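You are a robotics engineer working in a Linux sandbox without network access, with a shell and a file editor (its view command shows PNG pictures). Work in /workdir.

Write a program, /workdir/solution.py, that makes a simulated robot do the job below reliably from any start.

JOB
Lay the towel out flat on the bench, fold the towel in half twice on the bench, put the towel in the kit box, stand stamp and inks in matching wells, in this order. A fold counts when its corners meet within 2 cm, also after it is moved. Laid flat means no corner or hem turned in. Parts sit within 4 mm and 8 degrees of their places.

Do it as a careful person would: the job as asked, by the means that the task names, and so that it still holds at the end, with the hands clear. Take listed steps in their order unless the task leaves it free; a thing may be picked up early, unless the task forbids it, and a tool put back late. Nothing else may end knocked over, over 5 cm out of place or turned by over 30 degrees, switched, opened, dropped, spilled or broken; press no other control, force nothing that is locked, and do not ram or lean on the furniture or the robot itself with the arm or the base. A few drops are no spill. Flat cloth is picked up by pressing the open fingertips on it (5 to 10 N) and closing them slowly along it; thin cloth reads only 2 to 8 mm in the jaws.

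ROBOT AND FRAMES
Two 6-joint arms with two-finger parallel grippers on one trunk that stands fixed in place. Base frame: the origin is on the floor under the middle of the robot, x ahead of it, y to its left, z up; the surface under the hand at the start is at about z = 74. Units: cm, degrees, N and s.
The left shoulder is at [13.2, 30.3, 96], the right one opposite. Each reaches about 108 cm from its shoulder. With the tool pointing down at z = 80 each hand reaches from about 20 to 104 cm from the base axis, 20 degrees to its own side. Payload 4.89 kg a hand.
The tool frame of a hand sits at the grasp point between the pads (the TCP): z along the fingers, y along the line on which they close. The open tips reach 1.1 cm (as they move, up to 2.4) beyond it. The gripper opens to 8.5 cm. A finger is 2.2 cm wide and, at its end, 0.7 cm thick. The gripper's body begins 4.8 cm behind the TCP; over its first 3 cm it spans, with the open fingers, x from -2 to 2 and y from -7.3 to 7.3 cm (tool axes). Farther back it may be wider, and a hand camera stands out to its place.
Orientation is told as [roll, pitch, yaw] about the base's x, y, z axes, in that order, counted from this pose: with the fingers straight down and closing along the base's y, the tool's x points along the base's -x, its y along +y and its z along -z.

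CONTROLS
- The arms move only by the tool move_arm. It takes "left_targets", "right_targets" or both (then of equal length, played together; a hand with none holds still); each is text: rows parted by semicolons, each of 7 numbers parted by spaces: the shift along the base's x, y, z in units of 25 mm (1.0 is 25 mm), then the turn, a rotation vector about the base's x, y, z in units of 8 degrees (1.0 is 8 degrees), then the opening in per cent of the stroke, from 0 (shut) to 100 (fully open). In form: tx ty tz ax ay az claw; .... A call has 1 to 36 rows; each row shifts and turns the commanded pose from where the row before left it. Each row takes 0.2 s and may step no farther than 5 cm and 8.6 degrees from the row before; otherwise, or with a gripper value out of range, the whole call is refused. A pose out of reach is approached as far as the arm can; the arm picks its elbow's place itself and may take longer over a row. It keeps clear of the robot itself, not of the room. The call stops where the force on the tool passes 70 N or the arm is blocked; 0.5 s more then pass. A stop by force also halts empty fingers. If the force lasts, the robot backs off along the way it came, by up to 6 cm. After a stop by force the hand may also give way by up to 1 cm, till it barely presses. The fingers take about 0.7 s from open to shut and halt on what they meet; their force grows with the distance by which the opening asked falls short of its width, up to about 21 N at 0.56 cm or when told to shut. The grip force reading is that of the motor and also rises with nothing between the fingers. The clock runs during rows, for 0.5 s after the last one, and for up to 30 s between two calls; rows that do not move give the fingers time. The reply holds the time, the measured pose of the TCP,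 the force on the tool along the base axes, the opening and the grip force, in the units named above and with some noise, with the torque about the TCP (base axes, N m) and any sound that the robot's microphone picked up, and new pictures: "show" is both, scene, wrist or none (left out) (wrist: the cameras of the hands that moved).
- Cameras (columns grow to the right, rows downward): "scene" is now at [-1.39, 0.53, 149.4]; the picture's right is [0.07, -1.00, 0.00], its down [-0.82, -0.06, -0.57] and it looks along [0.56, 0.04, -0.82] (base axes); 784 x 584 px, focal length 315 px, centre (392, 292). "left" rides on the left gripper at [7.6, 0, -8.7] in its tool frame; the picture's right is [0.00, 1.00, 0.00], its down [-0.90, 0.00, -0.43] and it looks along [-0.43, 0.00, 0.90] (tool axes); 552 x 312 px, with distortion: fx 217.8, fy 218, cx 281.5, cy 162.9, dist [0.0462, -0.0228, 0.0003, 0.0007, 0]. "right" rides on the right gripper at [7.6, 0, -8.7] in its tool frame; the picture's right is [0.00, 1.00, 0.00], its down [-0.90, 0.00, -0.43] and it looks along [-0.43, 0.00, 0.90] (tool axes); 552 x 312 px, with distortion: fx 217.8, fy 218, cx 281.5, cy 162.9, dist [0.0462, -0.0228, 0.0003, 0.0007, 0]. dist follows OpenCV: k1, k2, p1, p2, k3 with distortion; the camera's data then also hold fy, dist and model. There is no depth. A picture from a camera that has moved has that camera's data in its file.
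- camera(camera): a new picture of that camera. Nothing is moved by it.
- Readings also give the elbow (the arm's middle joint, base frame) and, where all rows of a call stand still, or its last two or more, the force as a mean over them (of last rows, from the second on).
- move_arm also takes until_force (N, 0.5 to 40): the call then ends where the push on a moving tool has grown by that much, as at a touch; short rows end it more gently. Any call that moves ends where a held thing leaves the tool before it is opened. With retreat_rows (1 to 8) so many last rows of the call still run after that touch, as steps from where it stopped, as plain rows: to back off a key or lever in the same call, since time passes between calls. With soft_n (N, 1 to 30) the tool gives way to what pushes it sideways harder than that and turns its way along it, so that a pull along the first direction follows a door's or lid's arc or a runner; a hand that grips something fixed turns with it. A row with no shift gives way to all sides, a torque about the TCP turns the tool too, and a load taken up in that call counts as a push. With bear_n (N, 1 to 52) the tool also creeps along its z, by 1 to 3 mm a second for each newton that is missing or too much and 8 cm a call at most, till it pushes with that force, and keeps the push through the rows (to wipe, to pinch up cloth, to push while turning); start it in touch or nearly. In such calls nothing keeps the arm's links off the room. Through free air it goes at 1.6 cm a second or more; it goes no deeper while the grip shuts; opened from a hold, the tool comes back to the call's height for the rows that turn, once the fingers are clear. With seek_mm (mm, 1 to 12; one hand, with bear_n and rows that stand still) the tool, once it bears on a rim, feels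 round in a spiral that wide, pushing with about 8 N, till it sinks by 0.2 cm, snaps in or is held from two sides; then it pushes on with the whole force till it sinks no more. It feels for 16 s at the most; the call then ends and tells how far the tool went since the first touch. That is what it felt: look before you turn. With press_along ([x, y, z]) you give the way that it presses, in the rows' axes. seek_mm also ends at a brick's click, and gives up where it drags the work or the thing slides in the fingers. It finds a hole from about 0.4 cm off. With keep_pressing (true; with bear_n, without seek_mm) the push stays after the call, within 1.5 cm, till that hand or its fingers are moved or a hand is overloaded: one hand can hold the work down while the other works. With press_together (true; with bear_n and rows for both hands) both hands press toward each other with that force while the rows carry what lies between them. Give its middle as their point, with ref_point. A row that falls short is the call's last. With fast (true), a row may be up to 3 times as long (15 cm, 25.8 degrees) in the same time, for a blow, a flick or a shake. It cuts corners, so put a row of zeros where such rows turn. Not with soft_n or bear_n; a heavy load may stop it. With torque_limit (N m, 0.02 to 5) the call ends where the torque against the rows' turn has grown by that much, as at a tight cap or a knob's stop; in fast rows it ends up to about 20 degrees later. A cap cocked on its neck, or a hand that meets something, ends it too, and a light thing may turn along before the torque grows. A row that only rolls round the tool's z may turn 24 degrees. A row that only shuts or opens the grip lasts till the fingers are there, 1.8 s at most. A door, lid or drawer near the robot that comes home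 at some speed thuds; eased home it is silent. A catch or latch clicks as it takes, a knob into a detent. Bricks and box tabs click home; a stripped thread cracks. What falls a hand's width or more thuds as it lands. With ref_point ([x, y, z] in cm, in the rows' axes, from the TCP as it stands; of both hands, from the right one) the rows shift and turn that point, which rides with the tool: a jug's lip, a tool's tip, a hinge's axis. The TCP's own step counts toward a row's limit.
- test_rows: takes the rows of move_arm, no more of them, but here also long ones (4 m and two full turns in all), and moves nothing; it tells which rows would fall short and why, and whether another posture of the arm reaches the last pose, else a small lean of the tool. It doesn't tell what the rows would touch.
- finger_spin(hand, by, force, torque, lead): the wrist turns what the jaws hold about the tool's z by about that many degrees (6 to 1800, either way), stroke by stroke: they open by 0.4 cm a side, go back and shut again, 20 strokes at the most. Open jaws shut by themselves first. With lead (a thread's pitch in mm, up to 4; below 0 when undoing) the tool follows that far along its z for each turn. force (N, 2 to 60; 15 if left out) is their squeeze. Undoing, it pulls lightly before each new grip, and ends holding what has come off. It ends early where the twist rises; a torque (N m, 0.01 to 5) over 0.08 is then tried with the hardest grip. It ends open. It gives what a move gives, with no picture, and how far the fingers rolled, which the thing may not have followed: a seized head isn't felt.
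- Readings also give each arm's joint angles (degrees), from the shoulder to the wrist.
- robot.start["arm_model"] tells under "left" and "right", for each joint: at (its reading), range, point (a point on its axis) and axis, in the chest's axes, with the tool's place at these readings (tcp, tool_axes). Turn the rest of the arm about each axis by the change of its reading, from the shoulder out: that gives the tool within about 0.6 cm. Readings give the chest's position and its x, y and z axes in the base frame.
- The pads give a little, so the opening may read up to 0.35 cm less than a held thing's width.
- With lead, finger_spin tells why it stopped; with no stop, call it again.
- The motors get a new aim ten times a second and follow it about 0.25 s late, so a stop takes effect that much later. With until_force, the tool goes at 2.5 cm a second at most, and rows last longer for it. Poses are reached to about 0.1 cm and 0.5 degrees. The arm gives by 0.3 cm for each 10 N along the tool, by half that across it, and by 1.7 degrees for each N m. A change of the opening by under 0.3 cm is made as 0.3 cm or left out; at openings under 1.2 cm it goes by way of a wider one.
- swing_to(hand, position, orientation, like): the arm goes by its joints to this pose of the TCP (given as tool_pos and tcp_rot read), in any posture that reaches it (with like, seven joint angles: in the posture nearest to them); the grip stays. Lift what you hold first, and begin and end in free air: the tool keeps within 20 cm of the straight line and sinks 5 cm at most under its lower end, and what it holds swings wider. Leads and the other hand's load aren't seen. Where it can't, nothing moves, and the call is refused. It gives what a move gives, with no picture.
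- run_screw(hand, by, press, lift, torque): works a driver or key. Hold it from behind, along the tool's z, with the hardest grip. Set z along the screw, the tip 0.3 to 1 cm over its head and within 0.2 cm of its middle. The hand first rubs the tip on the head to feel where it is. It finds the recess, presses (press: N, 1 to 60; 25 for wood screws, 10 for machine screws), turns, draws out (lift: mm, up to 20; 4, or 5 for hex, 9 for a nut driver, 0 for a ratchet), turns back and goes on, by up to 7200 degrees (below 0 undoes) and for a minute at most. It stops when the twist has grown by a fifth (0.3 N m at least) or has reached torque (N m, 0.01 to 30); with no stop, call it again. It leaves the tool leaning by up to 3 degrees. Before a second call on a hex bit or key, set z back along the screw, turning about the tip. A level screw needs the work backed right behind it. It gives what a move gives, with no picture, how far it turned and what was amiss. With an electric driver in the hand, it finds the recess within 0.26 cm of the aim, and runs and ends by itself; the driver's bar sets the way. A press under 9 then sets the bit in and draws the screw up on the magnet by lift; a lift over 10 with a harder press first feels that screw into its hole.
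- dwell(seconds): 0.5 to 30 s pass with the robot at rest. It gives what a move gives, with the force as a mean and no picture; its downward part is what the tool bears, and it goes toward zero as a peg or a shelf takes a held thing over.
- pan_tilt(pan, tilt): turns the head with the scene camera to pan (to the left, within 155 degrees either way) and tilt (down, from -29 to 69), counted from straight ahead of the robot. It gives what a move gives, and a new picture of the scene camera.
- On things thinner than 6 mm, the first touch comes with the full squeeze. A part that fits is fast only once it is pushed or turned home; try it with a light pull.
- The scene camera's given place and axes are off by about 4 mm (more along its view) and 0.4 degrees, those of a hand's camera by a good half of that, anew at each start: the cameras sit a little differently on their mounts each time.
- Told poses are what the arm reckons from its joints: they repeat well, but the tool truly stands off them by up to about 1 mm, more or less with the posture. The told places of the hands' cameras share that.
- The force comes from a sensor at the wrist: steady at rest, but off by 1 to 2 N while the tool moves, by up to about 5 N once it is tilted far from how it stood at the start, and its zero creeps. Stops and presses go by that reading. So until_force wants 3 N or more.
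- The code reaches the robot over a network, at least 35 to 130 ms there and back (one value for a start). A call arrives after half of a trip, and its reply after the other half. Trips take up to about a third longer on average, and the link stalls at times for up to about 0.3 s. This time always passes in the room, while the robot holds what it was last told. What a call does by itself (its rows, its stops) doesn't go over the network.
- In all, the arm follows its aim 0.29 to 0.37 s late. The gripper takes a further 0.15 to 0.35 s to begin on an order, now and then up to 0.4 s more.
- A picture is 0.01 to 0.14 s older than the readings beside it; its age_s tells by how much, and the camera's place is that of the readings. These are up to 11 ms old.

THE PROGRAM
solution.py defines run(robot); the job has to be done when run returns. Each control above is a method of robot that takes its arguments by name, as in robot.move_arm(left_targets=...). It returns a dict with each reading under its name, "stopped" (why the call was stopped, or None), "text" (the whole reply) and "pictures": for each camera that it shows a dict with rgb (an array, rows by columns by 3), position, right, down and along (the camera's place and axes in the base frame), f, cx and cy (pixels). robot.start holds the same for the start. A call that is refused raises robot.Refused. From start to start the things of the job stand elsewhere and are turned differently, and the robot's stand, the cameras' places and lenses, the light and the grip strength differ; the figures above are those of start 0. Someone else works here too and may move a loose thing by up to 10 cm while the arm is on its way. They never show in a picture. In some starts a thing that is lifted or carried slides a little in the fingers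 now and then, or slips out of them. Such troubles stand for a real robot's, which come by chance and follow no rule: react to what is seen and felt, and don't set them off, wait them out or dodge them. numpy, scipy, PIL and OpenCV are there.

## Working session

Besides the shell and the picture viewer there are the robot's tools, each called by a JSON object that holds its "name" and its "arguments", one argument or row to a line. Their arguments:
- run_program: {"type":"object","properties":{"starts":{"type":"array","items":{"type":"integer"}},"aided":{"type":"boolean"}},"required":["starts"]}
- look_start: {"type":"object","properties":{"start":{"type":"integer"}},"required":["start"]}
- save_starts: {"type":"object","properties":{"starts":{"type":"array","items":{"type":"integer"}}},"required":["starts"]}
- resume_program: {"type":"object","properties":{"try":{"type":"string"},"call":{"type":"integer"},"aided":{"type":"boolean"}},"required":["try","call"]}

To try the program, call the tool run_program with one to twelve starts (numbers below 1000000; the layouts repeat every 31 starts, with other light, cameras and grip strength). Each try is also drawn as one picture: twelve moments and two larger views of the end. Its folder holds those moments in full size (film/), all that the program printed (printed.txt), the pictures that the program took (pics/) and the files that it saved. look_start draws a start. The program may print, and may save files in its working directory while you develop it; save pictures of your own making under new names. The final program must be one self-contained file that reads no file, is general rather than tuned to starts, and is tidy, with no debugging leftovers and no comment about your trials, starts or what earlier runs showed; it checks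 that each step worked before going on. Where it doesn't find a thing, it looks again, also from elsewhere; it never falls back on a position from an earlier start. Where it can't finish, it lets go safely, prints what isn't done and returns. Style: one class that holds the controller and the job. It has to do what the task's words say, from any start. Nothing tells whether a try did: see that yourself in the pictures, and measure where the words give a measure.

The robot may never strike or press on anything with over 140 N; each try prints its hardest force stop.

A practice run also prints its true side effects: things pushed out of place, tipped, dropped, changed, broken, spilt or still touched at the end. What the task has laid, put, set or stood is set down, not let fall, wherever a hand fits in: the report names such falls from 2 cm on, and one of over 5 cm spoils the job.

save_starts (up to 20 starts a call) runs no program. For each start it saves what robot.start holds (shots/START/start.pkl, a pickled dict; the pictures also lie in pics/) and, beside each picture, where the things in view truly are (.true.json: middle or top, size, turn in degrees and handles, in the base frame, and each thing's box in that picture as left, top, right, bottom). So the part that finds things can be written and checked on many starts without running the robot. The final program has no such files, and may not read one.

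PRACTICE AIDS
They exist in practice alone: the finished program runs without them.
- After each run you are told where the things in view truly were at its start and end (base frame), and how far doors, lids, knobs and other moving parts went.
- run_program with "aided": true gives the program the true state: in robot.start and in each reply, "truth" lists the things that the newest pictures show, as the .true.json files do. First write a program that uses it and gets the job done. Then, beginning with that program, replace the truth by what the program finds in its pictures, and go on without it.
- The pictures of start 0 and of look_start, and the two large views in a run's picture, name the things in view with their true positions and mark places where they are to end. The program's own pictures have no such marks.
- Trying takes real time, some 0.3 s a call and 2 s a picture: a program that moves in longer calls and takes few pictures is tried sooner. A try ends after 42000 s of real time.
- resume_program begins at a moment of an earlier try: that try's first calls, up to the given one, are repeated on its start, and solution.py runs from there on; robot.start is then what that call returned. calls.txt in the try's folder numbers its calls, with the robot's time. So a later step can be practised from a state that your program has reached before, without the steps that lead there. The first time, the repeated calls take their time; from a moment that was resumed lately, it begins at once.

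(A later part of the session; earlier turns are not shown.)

```bash
cd /workdir && cat dev/harness.py dev/gaps.py; cat dev/seq.py; cat dev/zm.py
```

```text
import builtins, pickle, time, sys, traceback
np.set_printoptions(precision=1, suppress=True, linewidth=200)
def log(*a):
    with open('log.txt','a') as f: builtins.print(*a,file=f)
def r1(v): return np.round(np.asarray(v,float),1).tolist()
class Dev(KitJob):
    def __init__(self, robot):
        super().__init__(robot); self.n=0; self.truth={}; self.t0=time.time(); self.note(robot.start,'start')
    def note(self,r,control):
        for t in r.get('truth') or []: self.truth[t['name']+('_top' if 'top' in t else '')]=t
        with open('states.pkl','ab') as f: pickle.dump((self.n,control,{k:v for k,v in self.state.items() if k not in('pictures','truth')},dict(self.truth),dict(self.mount_error)),f)
    limit=1000
    def call(self, control, **kw):
        if self.state['time']-self.robot.start['time']>self.limit: raise TimeoutError('late')
        names=[f.name for f in traceback.extract_stack()[:-1] if f.name not in('call','send','move','go','run','<module>','<dictcomp>','<listcomp>','picture','wrapper') and hasattr(self,f.name)]
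        try: r=super().call(control,**kw)
        except self.robot.Refused as e:
            log('REFUSED',control,'/'.join(names),str(e)[:200]); raise
        self.n+=1; self.note(r,control); s=self.state
        hands=[h for h in HANDS if h+'_targets' in kw]
        log(f"{self.n} t{s['time']:.0f} r{time.time()-self.t0:.0f}",'/'.join(names[-3:]),kw.get('camera',''),*[f"{h[0]}{r1(self.pose(h))} F{r1(s[h+'_force'])} w{s[h+'_grip_width']}".replace(', ',',') for h in hands],(r.get('stopped') or '')[:90] if hands else '')
        if 'seek_mm' in kw: log('   ',[l for l in r['text'].split('\n') if 'touch' in l or 'felt' in l or 'drag' in l])
        if getattr(self,'watch',None) and hands: t=self.truth[self.watch]; log('      ',t['centre'],t['yaw'],t['tilt'],self.truth['kit box']['centre'],self.truth['kit box']['yaw'],np.round(self.pose('right'),2).tolist(),s['right_torque'])
        return r
    def tw(self,tag=''):
        t=self.truth.get('towel')
        if t: log('   TOWEL',tag,str(t['own_corners']).replace(', ',','),t['lies_open'],t['top_z'])
    def keep(self,name,obj):
        pickle.dump(obj,open(name+'.pkl','wb'))
def guarded(f):
    def run(robot):
        j=Dev(robot)
        try: f(j)
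        except Exception: log(traceback.format_exc()); print('EXC',traceback.format_exc().split(chr(10))[-2][-90:])
    return run
def traced(name):
    f=getattr(KitJob,name)
    def wrapper(self,*a,**k):
        self.keep('ctx%03d'%self.n,{x:v for x,v in vars(self).items() if x in('bench','box','parts','site','towel_near','mount_error','done','laid','wood_seen')}) if name in('find_towel',) else None
        n0=self.n
        try: r=f(self,*a,**k)
        except RuntimeError as e: log('>>',name,'FAILED at',self.n,str(e)[:90]); raise
        if name in('find_towel','scan'):
            b=self.box_round(r); t=self.truth.get('towel',{})
            if b and t and r.area>1400:
                K=np.array(t['own_corners']); W=self.unit(np.roll(b.corners,-1,0)-b.corners); o=[]
                for i,c in enumerate(b.corners):
                    k=K[np.linalg.norm(K[:,:2]-c,axis=1).argmin()]; o.append(r1([(k[:2]-c)@W[i],-(k[:2]-c)@W[i-1],k[2]-74.1,b.missing[i]]))
                log('>> CORN',name,self.n,str(o).replace(' ',''))
            log('>> SEEN',self.n,'area',round(r.area/16.27),'true',t.get('lies_open'),*([b.sides,b.missing,round(b.stray,1)] if b else []),'Z',*([np.array(t['own_corners'])[:,2]-74.1,np.linalg.norm(np.diff(np.array(t['own_corners']+t['own_corners'][:1])[:,:2],axis=0),axis=1)] if t else []))
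            self.draw(r,f'v{self.n:03d}')
        elif name=='pinch':
            K=np.array(self.truth['towel']['own_corners']) if 'towel' in self.truth else np.zeros((1,3)); out=[]
            for h,g in a[0].items():
                d=K-self.pose(h)[:3]; i=np.linalg.norm(d,axis=1).argmin()
                out+=[h[0],'w',self.width(h),'c%d'%i,np.array([d[i,:2]@g.out,d[i,:2]@self.leftward(g.out),d[i,2]]),'lean',round(np.hypot(*g.pose[4:6])),'sl',round(getattr(g,'slant',0)),'sw',round(self.wrap(self.heading(g.out)-self.heading(getattr(g,'tip',g).out)))]
            log('>> pinch',self.n,*out)
        elif name in('release','put_down'): self.tw()
        if name=='scoop_at': log('>> SCOOP',n0,self.n,*[f"{h[0]} {r1(f.point)} {round(self.heading(f.out))} {f.size:.1f}".replace(', ',',') for h,f in a[1].items()],'passes',a[3])
        if name=='spread': log('>> spread',self.n,'side',a[0]['left'].tip.hem.side,'way',a[0]['left'].tip.hem.way)
        if name=='tauten': log('>> span',round(r,1))
        if name in('trail','put_down','slide'): log('>>',name,'done',self.n)
        return r
    setattr(Dev,name,wrapper)
for name in('find_towel','pinch','release','spread','draw_out','trail','put_down','slide','scoop_at','scan','tauten'): traced(name)
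def _sil(self,pictures,*a):
    self.last=pictures; return KitJob.silhouette(self,pictures,*a)
def _draw(self,shape,name):
    g=self.grid_around(shape.centre,36,0.2,74.25); W=0; I=0
    for p in self.last:
        rgb,v=self.sample(p,g.points); ray=g.points-p.position; w=(v*(ray[...,2]**2/(ray**2).sum(2))**16)[...,None]; W=W+w; I=I+w*rgb
    im=np.clip(I/(W+1e-30),0,255).astype(np.uint8)[::-1,::-1,::-1].copy()
    px=lambda p:tuple(int(round(v)) for v in (len(im)-1-(np.asarray(p)[:2]-g.origin)/g.cell)[::-1])
    for p,c in zip(shape.outline[::4],shape.cut[::4]): cv2.circle(im,px(p),0,(0,0,255) if c else (0,255,0))
    for t in self.tips_of(shape):
        if t.angle<140: cv2.putText(im,str(round(t.angle)),px(t.point+3*t.out+[-1,2]),0,.35,(0,0,160))
    for i,c in enumerate(self.truth.get('towel',{}).get('own_corners',[])): cv2.circle(im,px(c),3,(255,0,255))
    cv2.putText(im,name,(3,12),0,.45,(0,0,0)); cv2.imwrite(name+'.png',im)
Dev.silhouette=_sil; Dev.draw=_draw
def resumed(f):
    """for resume_program: finds the earlier try by its start state and restores the job's memory"""
    def run(robot):
        import zlib,base64
        saved=pickle.loads(zlib.decompress(base64.b64decode(SAVED)))
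        key=min(saved,key=lambda k:abs(saved[k][0]['time']-robot.start['time'])*0.05+np.linalg.norm(np.subtract(saved[k][0]['left_tool_pos'],robot.start['left_tool_pos']))+np.linalg.norm(np.subtract(saved[k][0]['right_tool_pos'],robot.start['right_tool_pos'])))
        st,ctx=saved[key]
        robot.start.setdefault('arm_model',st['arm_model'])
        for k,v in st.items(): robot.start.setdefault(k,v)
        j=Dev(robot); vars(j).update(ctx); j.key=key; log('>> resumed',key)
        j.bench.grid=j.grid(ROOM,0.5,BENCH_Z); j.bench.inside=np.minimum(np.float32(j.bench.inside),j.bench.grid.points[...,0]-20); j.bench.clear=np.float32(j.bench.clear)
        for h in HANDS:
            if j.width(h)<1: j.opening[h]=0.0
        try: f(j)
        except Exception: log(traceback.format_exc()); print('EXC',traceback.format_exc().split(chr(10))[-2][-90:])
    return run
def gaps(j,tag):
    if 'towel' not in j.truth: return
    K=np.array(j.truth['towel']['own_corners']); d=lambda a,b:round(float(np.linalg.norm(K[a]-K[b])),1)
    A=np.array([[*j.site.ahead,0],[*j.site.left,0],[0,0,1]]); low=K[:,2].argmin()
    log('>> GAP',tag,j.n,'03/12',d(0,3),d(1,2),*(['01/23',d(0,1),d(2,3),'02/13',d(0,2),d(1,3),str(r1((K-[*K[low,:2],74.1])@A.T)).replace(' ','')] if d(0,1)<25 else [r1(A@(K[0]-K[3])),r1(A@(K[1]-K[2]))]),'top',round(j.truth['towel']['top_z']-74,1))
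def after(name,tag,look=False):
    f=getattr(Dev,name)
    def wrapper(self,*a,**k):
        if self.phase and name=='release':
            for h in a[0]: self.call('camera',camera=h)
            gaps(self,self.phase+'.hold'); log('>> w',*[(h[0],self.width(h),0) for h in a[0]])
        r=f(self,*a,**k)
        if self.phase:
            if look:
                for h in a[0]: self.call('camera',camera=h)
            gaps(self,self.phase+'.'+tag)
            if name=='find_towel':
                b=self.box_round(r); log('>> BOX',self.n,b.sides,b.missing,round(b.stray,1))
            if name=='pinch': log('>> w',*[(h[0],self.width(h),float(g.bite),round(np.hypot(*g.pose[4:6]))) for h,g in a[0].items()])
        return r
    setattr(Dev,name,wrapper)
Dev.phase=''
after('release','rel',False); after('find_towel','see'); after('pinch','pin',True)
after('scoop_at','br',True)
# seq.py RUN first last : sheet of top views with the action that followed
import sys,glob,re,cv2,numpy as np
T=[]
for spec in sys.argv[1:]:
    run,a,b=(spec.split(':')+['0','9999'])[:3] if spec.count(':')==0 else spec.split(':')
    acts={}; n=None
    for l in open(f'runs/{run}/log.txt'):
        w=l.split()
        if l.startswith('>> SEEN'): n=int(w[2]); acts[n]=[]
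        elif n and l.startswith('>> pinch'):
            acts[n].append(' '.join(f'{h}{x} d{np.linalg.norm(np.array(v.split(),float)):.0f}' for h,x,v in re.findall(r'([lr]) w ([\d.]+) c\d \[([^\]]*)\]',l)))
        elif n and l.startswith('>>') and w[1] not in('GAP','BOX','w','CORN','scan','SCOOP','spread'): acts[n].append(' '.join(x for x in w[1:] if x not in('done','at') and not x.isdigit())[:36])
    for n in acts:
        if int(a)<=n<=int(b):
            im=cv2.resize(cv2.imread(f'runs/{run}/v{n:03d}.png')[20:-20],(250,222),interpolation=cv2.INTER_AREA)
            for i,s in enumerate([f'{run[9:]}/{n}']+acts[n][:4]): cv2.putText(im,s,(2,11+12*i),0,.4,(0,0,0) if i else (0,0,255))
            T.append(im)
c=7; T+=[T[0]*0]*(-len(T)%c); cv2.imwrite('tmp/a.png',np.vstack([np.hstack(T[i:i+c]) for i in range(0,len(T),c)]))
# zoom of raw hand pictures round the true corner nearest the fingertips: zm.py COLS HALF run:call ...
import sys,re; sys.path.insert(0,'dev')
from off import *
T=[]; H=int(sys.argv[2])
for spec in sys.argv[3:]:
    run,*ns=spec.split(':')
    for n in map(int,ns):
        j,p=replay(run,n); h=j.file.split('_')[-1][:-4]; K=np.array(j.truth['towel']['own_corners']); k=K[np.linalg.norm(K-j.pose(h)[:3],axis=1).argmin()]
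        c=j.project(p,k); s=140/H; M=np.array([[s,0,140-s*c[0]],[0,s,140-s*c[1]]])
        im=cv2.warpAffine(p.rgb,M,(280,280),flags=cv2.INTER_CUBIC); im=np.clip(im*235/np.percentile(im,98),0,255).astype(np.uint8)[...,::-1].copy()
        for k in K:
            u=j.project(p,k)
            if np.isfinite(u).all(): cv2.circle(im,tuple(int(x) for x in M@[*u,1]),2,(255,0,255))
        cv2.putText(im,f'{run[9:]}/{n}',(3,14),0,.5,(0,0,255)); T.append(im)
sheet(T,int(sys.argv[1]))
```

```bash
cd /workdir && for s in 1 9 29 17; do echo "== $s"; grep -a '>> \(CORN scan\|SCOOP\|spread\|pinch\)' runs/044_start$s/log.txt | cut -c1-170 | sed -n 5,40p; done
```

```text
== 1
>> spread 64 side -1 way -1
>> pinch 74 l w 0.49 c3 [-4.8 -0.9 -1.4] lean 2 sl 55 sw 0 r w 0.19 c1 [ 0.1 -1.6  3.3] lean 2 sl 60 sw 0
>> spread 84 side -1 way -1
>> pinch 96 l w 0.23 c3 [-0.6 -2.5 -1.3] lean 2 sl 60 sw 0 r w 0.19 c2 [-0.   0.2  0.5] lean 2 sl 60 sw 0
>> spread 105 side 1 way -1
>> SCOOP 109 114 l [47.9,42.8] 139 2.4 r [51.4,-4.4] -131 2.4 passes 2
>> CORN scan 120 [[0.8,-0.8,0.1,0.8],[4.8,3.9,0.1,3.4],[0.2,0.4,0.3,0.5],[0.2,0.3,0.4,0.6]]
>> SCOOP 120 127 l [47.9,43.0] 134 3.4 passes None
>> CORN scan 133 [[0.9,-0.7,0.1,0.8],[4.8,4.0,0.1,3.4],[0.1,0.2,0.3,0.4],[0.3,0.2,0.4,0.6]]
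>> pinch 141 l w 0.15 c0 [-0.   0.1  0.2] lean 2 sl 49 sw 0 r w 0.19 c1 [-0.   0.1  0.9] lean 2 sl 44 sw 0
>> spread 151 side 1 way -1
>> SCOOP 154 159 l [52.0,40.9] 134 2.4 r [51.3,-6.0] -136 2.4 passes 2
>> CORN scan 165 [[3.2,3.7,0.1,3.1],[-0.4,-0.3,0.0,0.2],[0.0,1.3,0.6,1.3],[0.3,0.6,0.1,0.7]]
>> SCOOP 165 172 l [86.1,40.6] 54 3.1 r [51.2,-5.8] -121 1.3 passes None
>> CORN scan 178 [[3.6,4.4,0.1,3.3],[-0.4,-0.2,0.0,0.2],[0.1,1.3,0.5,1.4],[0.2,0.4,0.1,0.5]]
>> pinch 186 l w 0.19 c3 [-1.8  2.4 -1.2] lean 2 sl 27 sw 0 r w 0.0 c2 [ 2.1 -0.1 -1. ] lean 2 sl 47 sw 0
>> pinch 196 r w 0.19 c2 [0.  0.1 0. ] lean 2 sl 47 sw 0
>> spread 205 side 1 way -1
>> SCOOP 209 214 l [50.6,44.0] 136 2.4 r [50.8,-3.1] -135 2.4 passes 2
>> CORN scan 220 [[0.3,-0.3,0.0,0.4],[3.7,4.1,0.7,3.2],[0.1,0.5,1.0,0.5],[1.0,0.2,0.9,1.1]]
>> SCOOP 220 227 l [50.6,44.0] 135 3.2 r [84.9,-2.7] -49 1.1 passes None
>> CORN scan 233 [[0.1,-0.4,0.0,0.2],[2.9,3.4,1.3,2.7],[0.1,0.5,1.0,0.5],[0.8,0.3,0.9,0.9]]
>> SCOOP 233 240 l [50.7,44.1] 133 2.7 passes None
>> CORN scan 246 [[0.1,-0.4,0.0,0.1],[2.1,2.2,2.3,2.5],[0.1,0.4,1.0,0.5],[0.8,0.3,0.9,1.0]]
>> pinch 254 l w 0.15 c0 [0.  0.1 0.2] lean 2 sl 49 sw 0 r w 0.23 c1 [ 0.1 -0.   1.1] lean 2 sl 39 sw 0
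>> spread 265 side 1 way -1
>> SCOOP 267 272 l [53.5,41.1] 132 2.4 r [51.2,-5.9] -138 2.4 passes 2
>> CORN scan 278 [[1.7,1.9,0.0,1.9],[-0.2,-0.5,0.0,0.1],[0.2,1.3,0.6,1.3],[0.2,0.3,0.0,0.6]]
>> SCOOP 278 284 l [87.7,39.5] 40 1.9 r [51.2,-5.8] -124 1.3 passes None
>> CORN scan 290 [[1.7,1.7,0.0,1.7],[-0.2,-0.5,0.0,0.1],[0.2,1.2,0.5,1.3],[0.2,0.4,0.0,0.6]]
>> pinch 298 l w 0.23 c3 [ 0.   1.2 -0. ] lean 2 sl 24 sw 0 r w 0.19 c2 [-0.   0.1  0.1] lean 2 sl 43 sw 0
>> spread 307 side 1 way -1
== 9
>> spread 67 side -1 way -1
>> pinch 82 l w 0.21 c3 [ 0.  -0.2 -0. ] lean 2 sl 52 sw 0 r w 0.21 c2 [ 0.1 -0.5  1.8] lean 2 sl 56 sw 0
>> spread 91 side 1 way -1
>> SCOOP 99 104 l [57.5,43.2] 135 2.4 r [58.0,-3.6] -135 2.4 passes 2
>> CORN scan 110 [[-0.0,0.4,0.1,0.3],[1.1,0.5,0.8,0.9],[0.0,-0.0,0.6,0.3],[0.7,0.9,0.9,1.4]]
>> SCOOP 110 114 l [57.8,43.2] 130 0.9 r [91.7,-4.1] -45 1.4 passes None
>> CORN scan 125 [[0.0,0.4,0.1,0.4],[1.1,0.5,0.8,0.9],[-0.0,0.0,0.6,0.3],[0.7,0.8,0.8,1.4]]
>> pinch 133 l w 0.16 c0 [-0.  -0.3  0.3] lean 2 sl 43 sw 0 r w 0.23 c1 [ 0.1 -1.1  0.8] lean 10 sl 41 sw 0
>> spread 142 side 1 way -1
>> SCOOP 147 152 l [58.3,42.4] 134 2.4 r [57.8,-4.3] -137 2.4 passes 2
>> CORN scan 158 [[1.7,1.6,0.0,1.3],[0.6,-0.7,0.7,0.3],[1.4,1.4,0.6,2.0],[0.0,-0.1,0.3,0.4]]
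>> SCOOP 158 164 l [92.5,42.1] 49 1.3 r [57.2,-4.3] -134 2.0 passes None
>> CORN scan 170 [[1.6,1.5,0.0,1.3],[0.6,-0.7,0.7,0.3],[1.4,1.4,0.6,2.1],[0.0,-0.0,0.3,0.4]]
>> pinch 178 l w 0.29 c3 [ 0.1  0.6 -0.1] lean 2 sl 29 sw 0 r w 0.21 c2 [ 0.  -0.4  0.8] lean 10 sl 45 sw 0
>> spread 187 side 1 way -1
>> SCOOP 192 197 l [57.1,43.5] 136 2.4 r [58.0,-3.5] -134 2.4 passes 2
>> CORN scan 207 [[0.5,0.4,0.1,0.5],[1.0,1.2,1.0,1.1],[0.3,0.5,0.9,0.7],[1.2,1.1,0.5,1.7]]
>> SCOOP 207 211 l [57.3,43.6] 133 1.1 r [92.0,-3.3] -23 1.7 passes None
>> CORN scan 222 [[0.5,0.4,0.1,0.5],[0.8,1.0,1.2,1.0],[0.3,0.5,0.9,0.7],[1.2,1.1,0.3,2.1]]
>> pinch 230 l w 0.16 c0 [-0.  -0.   0.1] lean 2 sl 49 sw 0 r w 0.29 c1 [0.9 1.7 0. ] lean 10 sl 51 sw 0
>> spread FAILED at 235 stopped in row 9 (left hand): the held thing left the tool; the commanded pose is now the 
>> pinch 253 l w 0.23 c3 [-0.   0.7 -0.1] lean 2 sl 31 sw 0 r w 0.21 c2 [ 0.1 -0.2  0. ] lean 2 sl 48 sw 0
>> spread 262 side 1 way -1
>> SCOOP 267 272 l [56.8,44.1] 135 2.4 r [57.2,-3.2] -135 2.4 passes 2
>> CORN scan 282 [[0.5,0.2,0.2,0.4],[0.8,0.8,1.3,1.1],[0.3,0.4,1.2,0.6],[1.2,1.2,0.0,2.1]]
>> SCOOP 282 288 l [57.1,44.0] 139 1.1 r [90.9,-3.0] -49 2.1 passes None
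>> CORN scan 299 [[0.6,0.2,0.2,0.5],[0.6,0.7,1.3,1.0],[0.4,0.5,1.2,0.7],[1.2,1.2,0.0,2.1]]
>> pinch 307 l w 0.21 c0 [-0.  -0.3  0.3] lean 2 sl 45 sw 0 r w 0.23 c1 [ 1.  -3.4  0.4] lean 14 sl 28 sw 0
>> spread 316 side 1 way -1
>> SCOOP 321 326 l [58.0,40.7] 135 2.4 r [57.8,-6.1] -136 2.4 passes 2
>> CORN scan 332 [[0.7,0.4,0.0,0.7],[-0.1,-0.7,0.0,0.3],[1.3,1.3,1.2,2.0],[0.0,-0.1,0.0,0.4]]
>> SCOOP 332 338 r [57.2,-6.2] -135 2.0 passes None
>> CORN scan 344 [[0.7,0.4,0.0,0.7],[-0.2,-0.6,0.0,0.3],[1.0,0.9,0.8,1.5],[0.0,-0.1,0.0,0.4]]
>> SCOOP 344 348 r [57.2,-6.1] -133 1.5 passes None
>> CORN scan 354 [[0.7,0.4,0.0,0.7],[-0.1,-0.6,0.0,0.2],[1.0,0.9,0.8,1.6],[-0.0,-0.0,0.0,0.4]]
>> pinch 362 l w 0.23 c3 [ 0.   0.1 -0.1] lean 2 sl 45 sw 0 r w 0.0 c2 [ 1.3 -0.3 -0.6] lean 10 sl 45 sw 0
== 29
>> pinch 64 l w 0.15 c0 [0.1 0.4 2.7] lean 2 sl 60 sw 0
>> spread 73 side 1 way -1
>> SCOOP 79 84 l [53.5,18.6] 138 2.4 r [56.2,-28.1] -132 2.4 passes 2
>> CORN scan 90 [[3.6,3.0,0.0,3.3],[0.7,-0.4,0.0,0.6],[-0.5,-0.2,0.3,0.1],[1.0,1.2,1.5,1.4]]
>> SCOOP 90 97 l [87.9,19.6] 44 3.3 r [90.5,-27.0] -45 1.4 passes None
>> CORN scan 103 [[3.6,3.8,0.1,2.9],[0.7,-0.2,0.0,0.6],[-0.4,-0.1,0.3,0.1],[0.8,0.9,1.4,1.1]]
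>> pinch 111 l w 0.29 c3 [-0.9 -2.8 -1. ] lean 2 sl 60 sw 0 r w 0.15 c2 [0.  0.1 1.3] lean 2 sl 46 sw 0
>> spread 120 side 1 way -1
>> SCOOP 124 129 l [50.8,17.0] 141 2.4 r [55.0,-28.6] -131 2.4 passes 2
>> CORN scan 135 [[-0.4,0.8,1.3,0.6],[4.4,2.8,0.9,2.9],[-0.2,-0.9,0.0,0.2],[0.1,0.8,0.4,0.9]]
>> SCOOP 135 142 l [51.1,17.2] 133 2.9 passes None
>> SCOOP 142 146 l [85.6,10.7] 6 1.6 passes None
>> CORN scan 152 [[-0.6,0.8,1.2,0.5],[2.6,1.6,2.4,2.4],[-0.0,-0.9,0.0,0.1],[0.1,0.6,0.4,0.7]]
>> pinch 160 l w 0.15 c0 [ 0.1 -0.3  0.8] lean 2 sl 40 sw 0 r w 0.21 c1 [ 0.1 -0.   0.6] lean 2 sl 44 sw 0
>> spread 169 side 1 way -1
>> SCOOP 171 176 l [54.4,18.2] 136 2.4 r [54.6,-28.7] -135 2.4 passes 2
>> CORN scan 182 [[2.6,2.5,0.0,2.5],[1.1,-0.4,0.0,0.8],[-0.1,0.2,0.5,0.3],[0.2,0.5,0.5,0.6]]
>> SCOOP 182 188 l [88.6,18.6] 36 2.5 passes None
>> CORN scan 194 [[2.6,2.4,0.0,2.2],[1.2,-0.4,0.0,0.8],[-0.0,0.3,0.5,0.4],[0.1,0.3,0.5,0.4]]
>> pinch 202 l w 0.29 c3 [-0.1 -1.6 -0.7] lean 2 sl 53 sw 0 r w 0.15 c2 [0.  0.  0.8] lean 2 sl 46 sw 0
>> spread 211 side 1 way -1
>> SCOOP 213 218 l [52.7,17.1] 138 2.4 r [54.7,-29.4] -133 2.4 passes 2
>> CORN scan 224 [[0.4,0.7,0.4,0.7],[3.0,2.5,0.6,2.2],[-0.6,-0.1,0.6,0.3],[0.5,0.3,0.0,0.7]]
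>> SCOOP 224 230 l [53.1,17.3] 137 2.2 passes None
>> CORN scan 236 [[0.5,0.6,0.4,0.7],[3.0,2.4,1.0,2.2],[-0.7,-0.1,0.6,0.3],[0.6,0.3,0.0,0.7]]
>> pinch 244 l w 0.21 c0 [ 0.1 -0.   0.2] lean 2 sl 42 sw 0 r w 0.25 c1 [ 0.1  0.  -0.1] lean 2 sl 42 sw 0
>> spread 253 side 1 way -1
>> pinch 263 l w 0.15 c0 [ 0.1 -0.2  1.6] lean 2 sl 0 sw 0
>> pinch 281 l w 0.15 c2 [-4.8  3.7 -1.4] lean 2 sl 60 sw 0 r w 0.21 c0 [0.1 0.3 0.5] lean 2 sl 60 sw 0
>> spread 290 side -1 way -1
>> pinch 302 l w 0.21 c1 [ 0.1 -1.5  1. ] lean 2 sl 26 sw 0 r w 0.15 c0 [0.  0.  0.9] lean 2 sl 60 sw 0
>> spread 311 side 1 way -1
== 17
>> pinch 67 l w 0.16 c0 [0.1 0.2 2.3] lean 2 sl 0 sw 0
>> pinch 84 l w 0.23 c1 [ 0.1 -0.4  0.6] lean 2 sl 60 sw 0 r w 0.21 c0 [ 0.1 -0.6  2.8] lean 2 sl 60 sw 0
>> spread 94 side -1 way -1
>> SCOOP 101 106 l [72.7,55.5] 127 2.4 r [64.5,10.0] -144 2.4 passes 2
>> CORN scan 112 [[0.4,0.2,0.0,0.6],[0.4,0.8,0.8,1.0],[-0.1,0.0,0.1,0.1],[0.1,0.2,0.0,0.4]]
>> SCOOP 112 116 l [78.1,55.4] 84 1.6 passes None
>> SCOOP 116 120 l [72.9,55.5] 130 1.0 passes None
>> CORN scan 126 [[0.4,0.1,0.0,0.6],[0.3,0.8,0.7,0.9],[-0.2,-0.0,0.1,0.1],[0.1,0.1,0.0,0.4]]
>> SCOOP 126 130 l [78.0,55.4] 83 1.5 passes None
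>> CORN scan 136 [[0.5,0.1,0.0,0.6],[0.3,0.8,0.8,0.9],[-0.2,0.1,0.1,0.0],[0.0,0.2,0.0,0.3]]
>> pinch 144 l w 0.16 c2 [-0.1  1.  -0.6] lean 32 sl 60 sw 15 r w 0.16 c3 [ 0.1 -1.  -0.7] lean 34 sl 46 sw 0
>> spread 153 side 1 way -1
>> pinch 165 l w 0.23 c1 [ 0.1 -1.2 -0.4] lean 20 sl 58 sw 0 r w 0.0 c0 [ 2.2 -0.5 -1.6] lean 36 sl 60 sw -15
>> pinch 175 r w 0.16 c0 [-0.1 -1.4 -0.7] lean 40 sl 39 sw 15
>> spread FAILED at 180 stopped in row 11 (right hand): the held thing left the tool; the commanded pose is now th
>> pinch 197 l w 0.21 c1 [ 0.  -0.4  0.7] lean 2 sl 29 sw 0 r w 0.16 c0 [0.  0.3 0.1] lean 2 sl 45 sw 0
>> spread FAILED at 200 stopped in row 13 (right hand): the held thing left the tool; the commanded pose is now th
>> pinch 213 l w 0.21 c3 [-4.7  5.2 -0.5] lean 2 sl 0 sw 0
>> pinch 228 l w 0.23 c3 [-4.   6.5 -1.3] lean 16 sl 0 sw 0
>> pinch 242 l w 0.29 c2 [-6.7  5.2 -1.5] lean 2 sl 0 sw 0
>> pinch 258 l w 0.16 c0 [0.  0.7 1.2] lean 10 sl 60 sw 0 r w 0.21 c2 [-2.1 -7.6 -0.7] lean 2 sl 60 sw 0
>> spread 267 side -1 way -1
>> pinch 279 l w 0.23 c3 [0.1 0.6 1.1] lean 20 sl 60 sw 42 r w 0.31 c2 [-5.6 -4.1 -0.9] lean 2 sl 60 sw 0
>> spread 289 side 1 way -1
>> pinch 303 l w 0.0 c0 [-0.1  0.8 -0.3] lean 12 sl 60 sw 0 r w 0.21 c2 [-4.1  5.2 -0.2] lean 2 sl 60 sw 0
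>> pinch 313 l w 0.16 c0 [ 0.  -0.2  1.3] lean 10 sl 60 sw 0
>> spread 322 side 1 way -1
```

```bash
cd /workdir && cat src/40_towel_see.py; grep -a -n 'camera\| left$\| right$\|scan' runs/044_start1/log.txt | sed -n 1,0p; sed -n '/^114 /,/^134 /p' runs/044_start1/log.txt | cut -c1-140
```

```text
    # ------------------------------------------------------------------ seeing the towel

    def cloth_layers(self, picture):
        """The picture repainted in three layers: what is not wood, what surely is, and the stripes."""
        rgb = cv2.GaussianBlur(picture.rgb, (0, 0), 0.9)
        warmth = self.warmth(rgb)
        calm = cv2.GaussianBlur(warmth, (0, 0), 1.0)
        wood = ndimage.binary_erosion(calm > WOOD_WARMTH - 0.11)
        seeds = np.int32(wood + 2 * ndimage.binary_erosion(calm < WOOD_WARMTH - 0.28))
        relief = np.dstack([100 + 350 * warmth, 120 * np.log(rgb[..., 2] + 30) - 430, 0 * warmth])
        labels = cv2.watershed(np.uint8(np.clip(relief, 0, 255)), seeds)[1:-1, 1:-1]
        cloth = np.pad((labels == 2) + 0.5 * (labels < 0), 1, mode="edge")
        layers = np.float32(np.dstack([cloth, wood, np.log(picture.rgb[..., 0] + 10)]))
        return self.changed(picture, rgb=layers)

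    def silhouette(self, pictures, near, half, cell):
        """The towel's outline from above, and where it runs out of sight; None if it isn't seen."""
        grid = self.grid_around(near, half, cell, BENCH_Z + 0.25)
        inside = self.on_bench(grid.points)
        cloth, weights, weave = 0.0, 0.0, 0.0
        for picture in pictures:
            layers, valid = self.sample(self.cloth_layers(picture), grid.points)
            top = np.uint8(inside > 3.5)
            wood = cv2.findNonZero(np.uint8(valid & (layers[..., 1] > 0.5) & (inside > -4)))
            if wood is not None:
                cv2.fillConvexPoly(top, cv2.convexHull(wood), 1)
            ray = grid.points - picture.position
            weight = valid * ray[..., 2] ** 4 / (ray ** 2).sum(axis=2) ** 4
            cloth += weight * layers[..., 0] * top
            weights += weight
            weave += weight * self.weave_of(layers, cell)
        mask = ndimage.binary_fill_holes(self.largest(self.tidied(cloth > 0.5 * weights, 1, 1)))
        area = mask.sum() * cell ** 2
        if area < 0.7 * half:
            return None
        contour = max(cv2.findContours(np.uint8(mask), cv2.RETR_EXTERNAL, cv2.CHAIN_APPROX_NONE)[0],
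                      key=len)[:, 0, ::-1]
        outline = self.evened(grid.origin + cell * contour)
        unseen = np.pad(weights[1:-1, 1:-1] == 0, 1, constant_values=True)
        unseen = np.float32(ndimage.binary_dilation(unseen, iterations=4))
        return SimpleNamespace(outline=outline, cut=self.read(grid, unseen, outline) > 0, area=area,
                               centre=grid.points[mask][:, :2].mean(axis=0), grid=grid,
                               pictures=pictures,
                               weave=ndimage.gaussian_filter(weave, 1.5 / cell))

    def weave_of(self, layers, cell):
        """Which way the stripes run, as complex numbers whose phase is four times their angle."""
        slope = np.dstack(np.gradient(cv2.GaussianBlur(layers[..., 2], (0, 0), 0.2 / cell))) @ [1, 1j]
        within = cv2.erode(np.uint8(layers[..., 0] > 0.5), self.disc(round(0.9 / cell)))
        return within * abs(slope) * np.exp(4j * np.angle(slope))

    def runs_with_weave(self, shape, start, end):
        """Near 1 if the stripes beside a line follow it all the way, as by an uncovered hem."""
        line, aside = np.linspace(start, end, 24)[3:-3], self.leftward(self.unit(end - start))
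        weave = self.read(shape.grid, shape.weave, [line + 2.5 * aside, line - 2.5 * aside])
        agreement = weave * np.exp(-4j * np.radians(self.heading(end - start)))
        return float((agreement.real / (abs(weave) + 0.03 * abs(weave).max() + 1e-30)).mean(axis=1).max())

    @staticmethod
    def evened(contour):
        """A closed contour, smoothed, running anticlockwise in even steps."""
        if cv2.contourArea(np.float32(contour), oriented=True) < 0:
            contour = contour[::-1]
        contour = ndimage.gaussian_filter1d(contour, 1.0, axis=0, mode="wrap")
        contour = np.vstack([contour, contour[0]])
        way = np.concatenate([[0], np.cumsum(np.linalg.norm(np.diff(contour, axis=0), axis=1))])
        steps = np.arange(0, way[-1], OUTLINE_STEP)
        return np.column_stack([np.interp(steps, way, column) for column in contour.T])

    def tips_of(self, shape):
        """The points of an outline, each with its outward way and how like a corner it is."""
        def arms(length):
            count = round(length / OUTLINE_STEP)
            return (self.unit(np.roll(shape.outline, sign * count, axis=0) - shape.outline)
                    for sign in (1, -1))

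        def angles(length):
            back, on = arms(length)
            return np.degrees(np.arctan2(*back.T[::-1]) - np.arctan2(*on.T[::-1])) % 360

        angle = (angles(1.4) + angles(3.0)) / 2
        out = self.unit(np.subtract(*arms(3.0)) @ [[0, 1], [-1, 0]])
        span = round(5 / OUTLINE_STEP)
        peaks = ((angle == ndimage.minimum_filter1d(angle, span, mode="wrap")) & (angle < 160)
                 & ~ndimage.maximum_filter1d(shape.cut, span, mode="wrap"))
        return [SimpleNamespace(point=shape.outline[i], out=out[i], angle=angle[i], hem=None,
                                blunt=np.clip((0.6 * angle[i] + 0.4 * wide - 100) / 25, 0, 3))
                for i, wide in zip(np.flatnonzero(peaks), angles(8.0)[peaks])]

    def look_at(self, target, distance, yaws=(-90, 0, 90)):
        """A picture of a place on the bench, by the left hand unless that is far from it."""
        spans = {hand: self.gap(target, self.arms[hand].base) for hand in HANDS}
        hand = "left" if 30 < spans["left"] < max(85, spans["right"] + 8) else "right"
        self.travel({hand: self.viewpoint(hand, target, distance, yaws)}, opening=STROKE)
        return self.picture(hand)

    def find_towel(self, distance=52):
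        """The whole outline of the towel, from as many pictures as that takes."""
        near = self.towel_near
        for _ in range(2):
            pictures, target = [], near + [0.0, (distance - 36) / 2]
            for _ in range(4):
                pictures.append(self.look_at(target, distance))
                shape = self.silhouette(pictures, near, 55, 0.15)
                if shape is None or shape.cut.sum() < 4:
                    break
                hidden = shape.outline[shape.cut]
                worst = max(hidden, key=lambda p: min(self.gap(p, one.position) for one in pictures))
                target = 0.7 * worst + 0.3 * shape.centre
            if shape is not None:
                self.towel_near = shape.centre
                return shape
            near = self.map_room().towel
        raise RuntimeError("the towel was not found")

    def overhead(self, hand, point, height):
        """The pose whose camera stands straight above a point, or as nearly as the arm allows."""
        outward = self.unit(point - self.arms[hand].base[:2])
        for strain in range(50):
            pose = self.at(point, 0.0, self.site.angle - 90 * SIDE[hand], 3 * min(strain, 12) * outward)
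            pose[:3] = np.append(point - max(strain - 12, 0) * outward, BENCH_Z + height)
            pose[:3] -= self.turn_of(pose).apply(CAMERA_MOUNT)
            if self.posture(hand, pose).spare > 1.2:
                break
        return pose

    def scan(self, shape):
        """An outline seen anew from above its corners, where raised cloth can't hide a gap."""
        pictures, hands_at = [], self.pose("left")[:2] + self.pose("right")[:2]
        for pair in sorted(self.corners_of(shape).values(),
                           key=lambda pair: self.gap(pair["left"].point + pair["right"].point, hands_at)):
            self.travel({hand: self.overhead(hand, corner.point + corner.aside, 25)
                         for hand, corner in pair.items()}, opening=STROKE)
            pictures += map(self.picture, HANDS)
        seen = self.silhouette(pictures, shape.centre, 40, 0.1)
        if seen and not seen.cut.any():
            return seen
        shape = self.find_towel()
        return self.silhouette(pictures + shape.pictures, shape.centre, 40, 0.1) or shape

    def box_round(self, shape):
        """The rectangle along an outline's sides, anticlockwise from far left, and its flaws."""
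        outline = shape.outline
        rough = self.evened_corners(cv2.boxPoints(cv2.minAreaRect(np.float32(outline))))
        sides = []
        for start, end in zip(rough, np.roll(rough, -1, axis=0)):
            along = self.unit(end - start)
            way, depth = ((outline - start) @ np.column_stack([along, self.leftward(along)])).T
            own = outline[(way > 3) & (way < self.gap(start, end) - 3) & (depth < depth.max() / 2)]
            if len(own) < 10:
                return None
            sides.append(cv2.fitLine(np.float32(own), cv2.DIST_HUBER, 0.2, 0.01, 0.01).reshape(2, 2))
        corners = np.array([self.crossing(sides[i - 1], sides[i]) for i in range(4)])
        far_left = (corners - shape.centre) @ (self.site.ahead + 0.6 * self.site.left)
        corners = np.roll(corners, -far_left.argmax(), axis=0)
        strays = [cv2.pointPolygonTest(np.float32(corners), tuple(point), True) for point in outline]
        return SimpleNamespace(
            corners=corners, sides=np.linalg.norm(np.roll(corners, -1, axis=0) - corners, axis=1),
            missing=np.array([np.linalg.norm(outline - corner, axis=1).min() for corner in corners]),
            stray=np.abs(strays).max())

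    @staticmethod
    def evened_corners(corners):
        return corners if cv2.contourArea(corners, oriented=True) > 0 else corners[::-1]

    @staticmethod
    def crossing(first, second):
        """Where two lines, each a direction and a point, meet."""
        way = np.linalg.lstsq(np.column_stack([first[0], -second[0]]), second[1] - first[1],
                              rcond=None)[0]
        return np.array(first[1] + way[0] * first[0], float)

    def corners_of(self, shape):
        """The corners of the rectangle round an outline, as tips by side and by hand."""
        box, corners = self.box_round(shape), {NEAR: {}, FAR: {}}
        if box is None:
            raise RuntimeError("the towel has lost its shape")
        for rank, (side, hand) in enumerate(((FAR, "left"), (NEAR, "left"),
                                             (NEAR, "right"), (FAR, "right"))):
            before, point, after = box.corners[(rank + np.arange(-1, 2)) % 4]
            aside, ahead = self.unit(point - np.roll([before, after], rank, axis=0))
            corners[side][hand] = SimpleNamespace(point=point, aside=aside, ahead=ahead,
                                                  out=self.unit(aside + ahead), hem=None,
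                                                  size=box.missing[rank])
        return corners

    def misfit(self, shape, deep, wide):
        """How far an outline is from a rectangle of this size on the site: in sides, in corners."""
        box = self.box_round(shape)
        if box is None:
            return np.inf, np.inf
        return abs(box.sides - [deep, wide, deep, wide]).max(), max(box.stray, box.missing.max())

143:115 t293 r880 smooth_out/scan/travel  l[47.8,36.2,88.0,-90.2,-0.2,0.3] F[-0.3,0.3,0.0] w8.51 r[51.5,2.2,87.9,89.7,-0.1,-0.2] F[-0.4,0.2,0.2] w8.47 
114 t290 r878 scoop/scoop_at/play  l[48.7,42.1,77.5,-131.1,-0.1,-0.1] F[0.1,-0.3,-0.6] w0.0 r[51.9,-3.7,77.4,139.4,0.0,0.0] F[-0.2,0.5,-0.2]
>> SCOOP 109 114 l [47.9,42.8] 139 2.4 r [51.4,-4.4] -131 2.4 passes 2
115 t293 r880 smooth_out/scan/travel  l[47.8,36.2,88.0,-90.2,-0.2,0.3] F[-0.3,0.3,0.0] w8.51 r[51.5,2.2,87.9,89.7,-0.1,-0.2] F[-0.4,0.2,0.2]
116 t293 r881 lay_flat/smooth_out/scan left 
117 t293 r882 lay_flat/smooth_out/scan right 
118 t296 r883 smooth_out/scan/travel  l[81.6,38.2,87.9,-90.3,-0.0,-0.2] F[-0.4,-0.5,0.3] w8.51 r[87.7,5.7,88.8,90.0,10.9,5.5] F[1.0,0.5,0.3]
119 t296 r884 lay_flat/smooth_out/scan left 
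120 t296 r885 lay_flat/smooth_out/scan right 
>> CORN scan 120 [[0.8,-0.8,0.1,0.8],[4.8,3.9,0.1,3.4],[0.2,0.4,0.3,0.5],[0.2,0.3,0.4,0.6]]
>> SEEN 120 area 98 true 0.98 [33.8 47.4 34.5 46.6] [0.8 3.4 0.5 0.6] 2.4 Z [0.1 0.4 0.3 0.1] [47.2 34.1 42.4 29.5]
121 t300 r888 scoop_at/hover/travel  l[54.8,35.9,75.2,-135.2,0.0,0.1] F[-0.2,-0.2,0.7] w0.0 
122 t301 r889 scoop/scoop_at/play  l[54.8,35.9,74.8,-135.2,0.0,0.1] F[0.0,-0.3,0.4] w0.0 
123 t309 r894 scoop/scoop_at/play  l[49.3,41.5,79.5,-135.7,0.2,-0.4] F[-0.1,-0.1,-0.4] w0.0 
124 t317 r900 scoop/scoop_at/play  l[49.4,41.6,79.6,-135.7,0.0,0.1] F[0.0,-0.3,-0.5] w0.0 
125 t325 r908 scoop/scoop_at/play  l[49.3,41.6,79.6,-135.6,0.0,0.1] F[0.2,0.0,-0.6] w0.0 
126 t333 r915 scoop/scoop_at/play  l[48.6,42.2,77.5,-135.6,-0.0,-0.3] F[-0.1,-0.1,-0.6] w0.0 
127 t341 r922 scoop/scoop_at/play  l[48.6,42.2,77.5,-135.6,-0.2,0.2] F[0.3,-0.1,-0.7] w0.0 
>> SCOOP 120 127 l [47.9,43.0] 134 3.4 passes None
128 t344 r924 smooth_out/scan/travel  l[81.6,38.1,87.9,-89.9,0.2,-0.1] F[-0.6,-0.1,0.0] w8.51 r[87.9,5.9,88.9,89.9,10.6,5.4] F[1.0,0.6,-0.3]
129 t344 r925 lay_flat/smooth_out/scan left 
130 t344 r925 lay_flat/smooth_out/scan right 
131 t347 r927 smooth_out/scan/travel  l[47.9,36.4,87.9,-89.9,-0.2,0.1] F[0.4,-0.1,-0.4] w8.51 r[51.4,2.4,87.9,89.9,0.2,0.1] F[0.6,0.2,0.3] w
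132 t347 r928 lay_flat/smooth_out/scan left 
133 t347 r928 lay_flat/smooth_out/scan right 
>> CORN scan 133 [[0.9,-0.7,0.1,0.8],[4.8,4.0,0.1,3.4],[0.1,0.2,0.3,0.4],[0.3,0.2,0.4,0.6]]
>> SEEN 133 area 98 true 0.98 [33.9 47.2 34.4 46.8] [0.8 3.4 0.4 0.6] 2.4 Z [0.1 0.4 0.3 0.1] [47.2 34.1 42.4 29.5]
134 t351 r931 take/close_up/travel  l[83.7,42.0,84.7,-34.9,0.0,0.2] F[-0.5,-0.4,0.2] w8.51 r[86.2,2.1,85.0,51.9,5.0,2.8] F[0.0,0.7,-0.5] w8.
```

```bash
cd /workdir && rm -f tmp/a.png; python3 - <<'E'
import sys,re; sys.path.insert(0,'dev')
import subprocess
def cams(run,n):
    L=[l.split() for l in open(f'runs/{run}/log.txt') if re.match(r'\d+ t',l) and l.split()[3].endswith('scan')]
    return [(int(l[0]),l[4]) for l in L if n-9<=int(l[0])<=n]
for run,ns in (('044_start1',(120,165,178,220,246,278)),('044_start9',(110,158,207,222,332)),('044_start29',(90,103,135,182)),('044_start17',(112,))):
    for n in ns: print(run,n,cams(run,n))
E
```

```text
044_start1 120 [(116, 'left'), (117, 'right'), (119, 'left'), (120, 'right')]
044_start1 165 [(161, 'left'), (162, 'right'), (164, 'left'), (165, 'right')]
044_start1 178 [(174, 'left'), (175, 'right'), (177, 'left'), (178, 'right')]
044_start1 220 [(216, 'left'), (217, 'right'), (219, 'left'), (220, 'right')]
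044_start1 246 [(242, 'left'), (243, 'right'), (245, 'left'), (246, 'right')]
044_start1 278 [(274, 'left'), (275, 'right'), (277, 'left'), (278, 'right')]
044_start9 110 [(106, 'left'), (107, 'right'), (109, 'left'), (110, 'right')]
044_start9 158 [(154, 'left'), (155, 'right'), (157, 'left'), (158, 'right')]
044_start9 207 [(199, 'left'), (200, 'right'), (202, 'left'), (203, 'right')]
044_start9 222 [(213, 'left'), (214, 'right'), (216, 'left'), (217, 'right')]
044_start9 332 [(328, 'left'), (329, 'right'), (331, 'left'), (332, 'right')]
044_start29 90 [(86, 'left'), (87, 'right'), (89, 'left'), (90, 'right')]
044_start29 103 [(99, 'left'), (100, 'right'), (102, 'left'), (103, 'right')]
044_start29 135 [(131, 'left'), (132, 'right'), (134, 'left'), (135, 'right')]
044_start29 182 [(178, 'left'), (179, 'right'), (181, 'left'), (182, 'right')]
044_start17 112 [(108, 'left'), (109, 'right'), (111, 'left'), (112, 'right')]
```

```bash
cd /workdir && rm -f tmp/a.png; python3 dev/zm.py 6 60 044_start1:116:164:216:242:277 044_start9:110:155:157:199:203:217:329 044_start29:89:90:131:181 044_start17:108 
```

```text
(no output)
```

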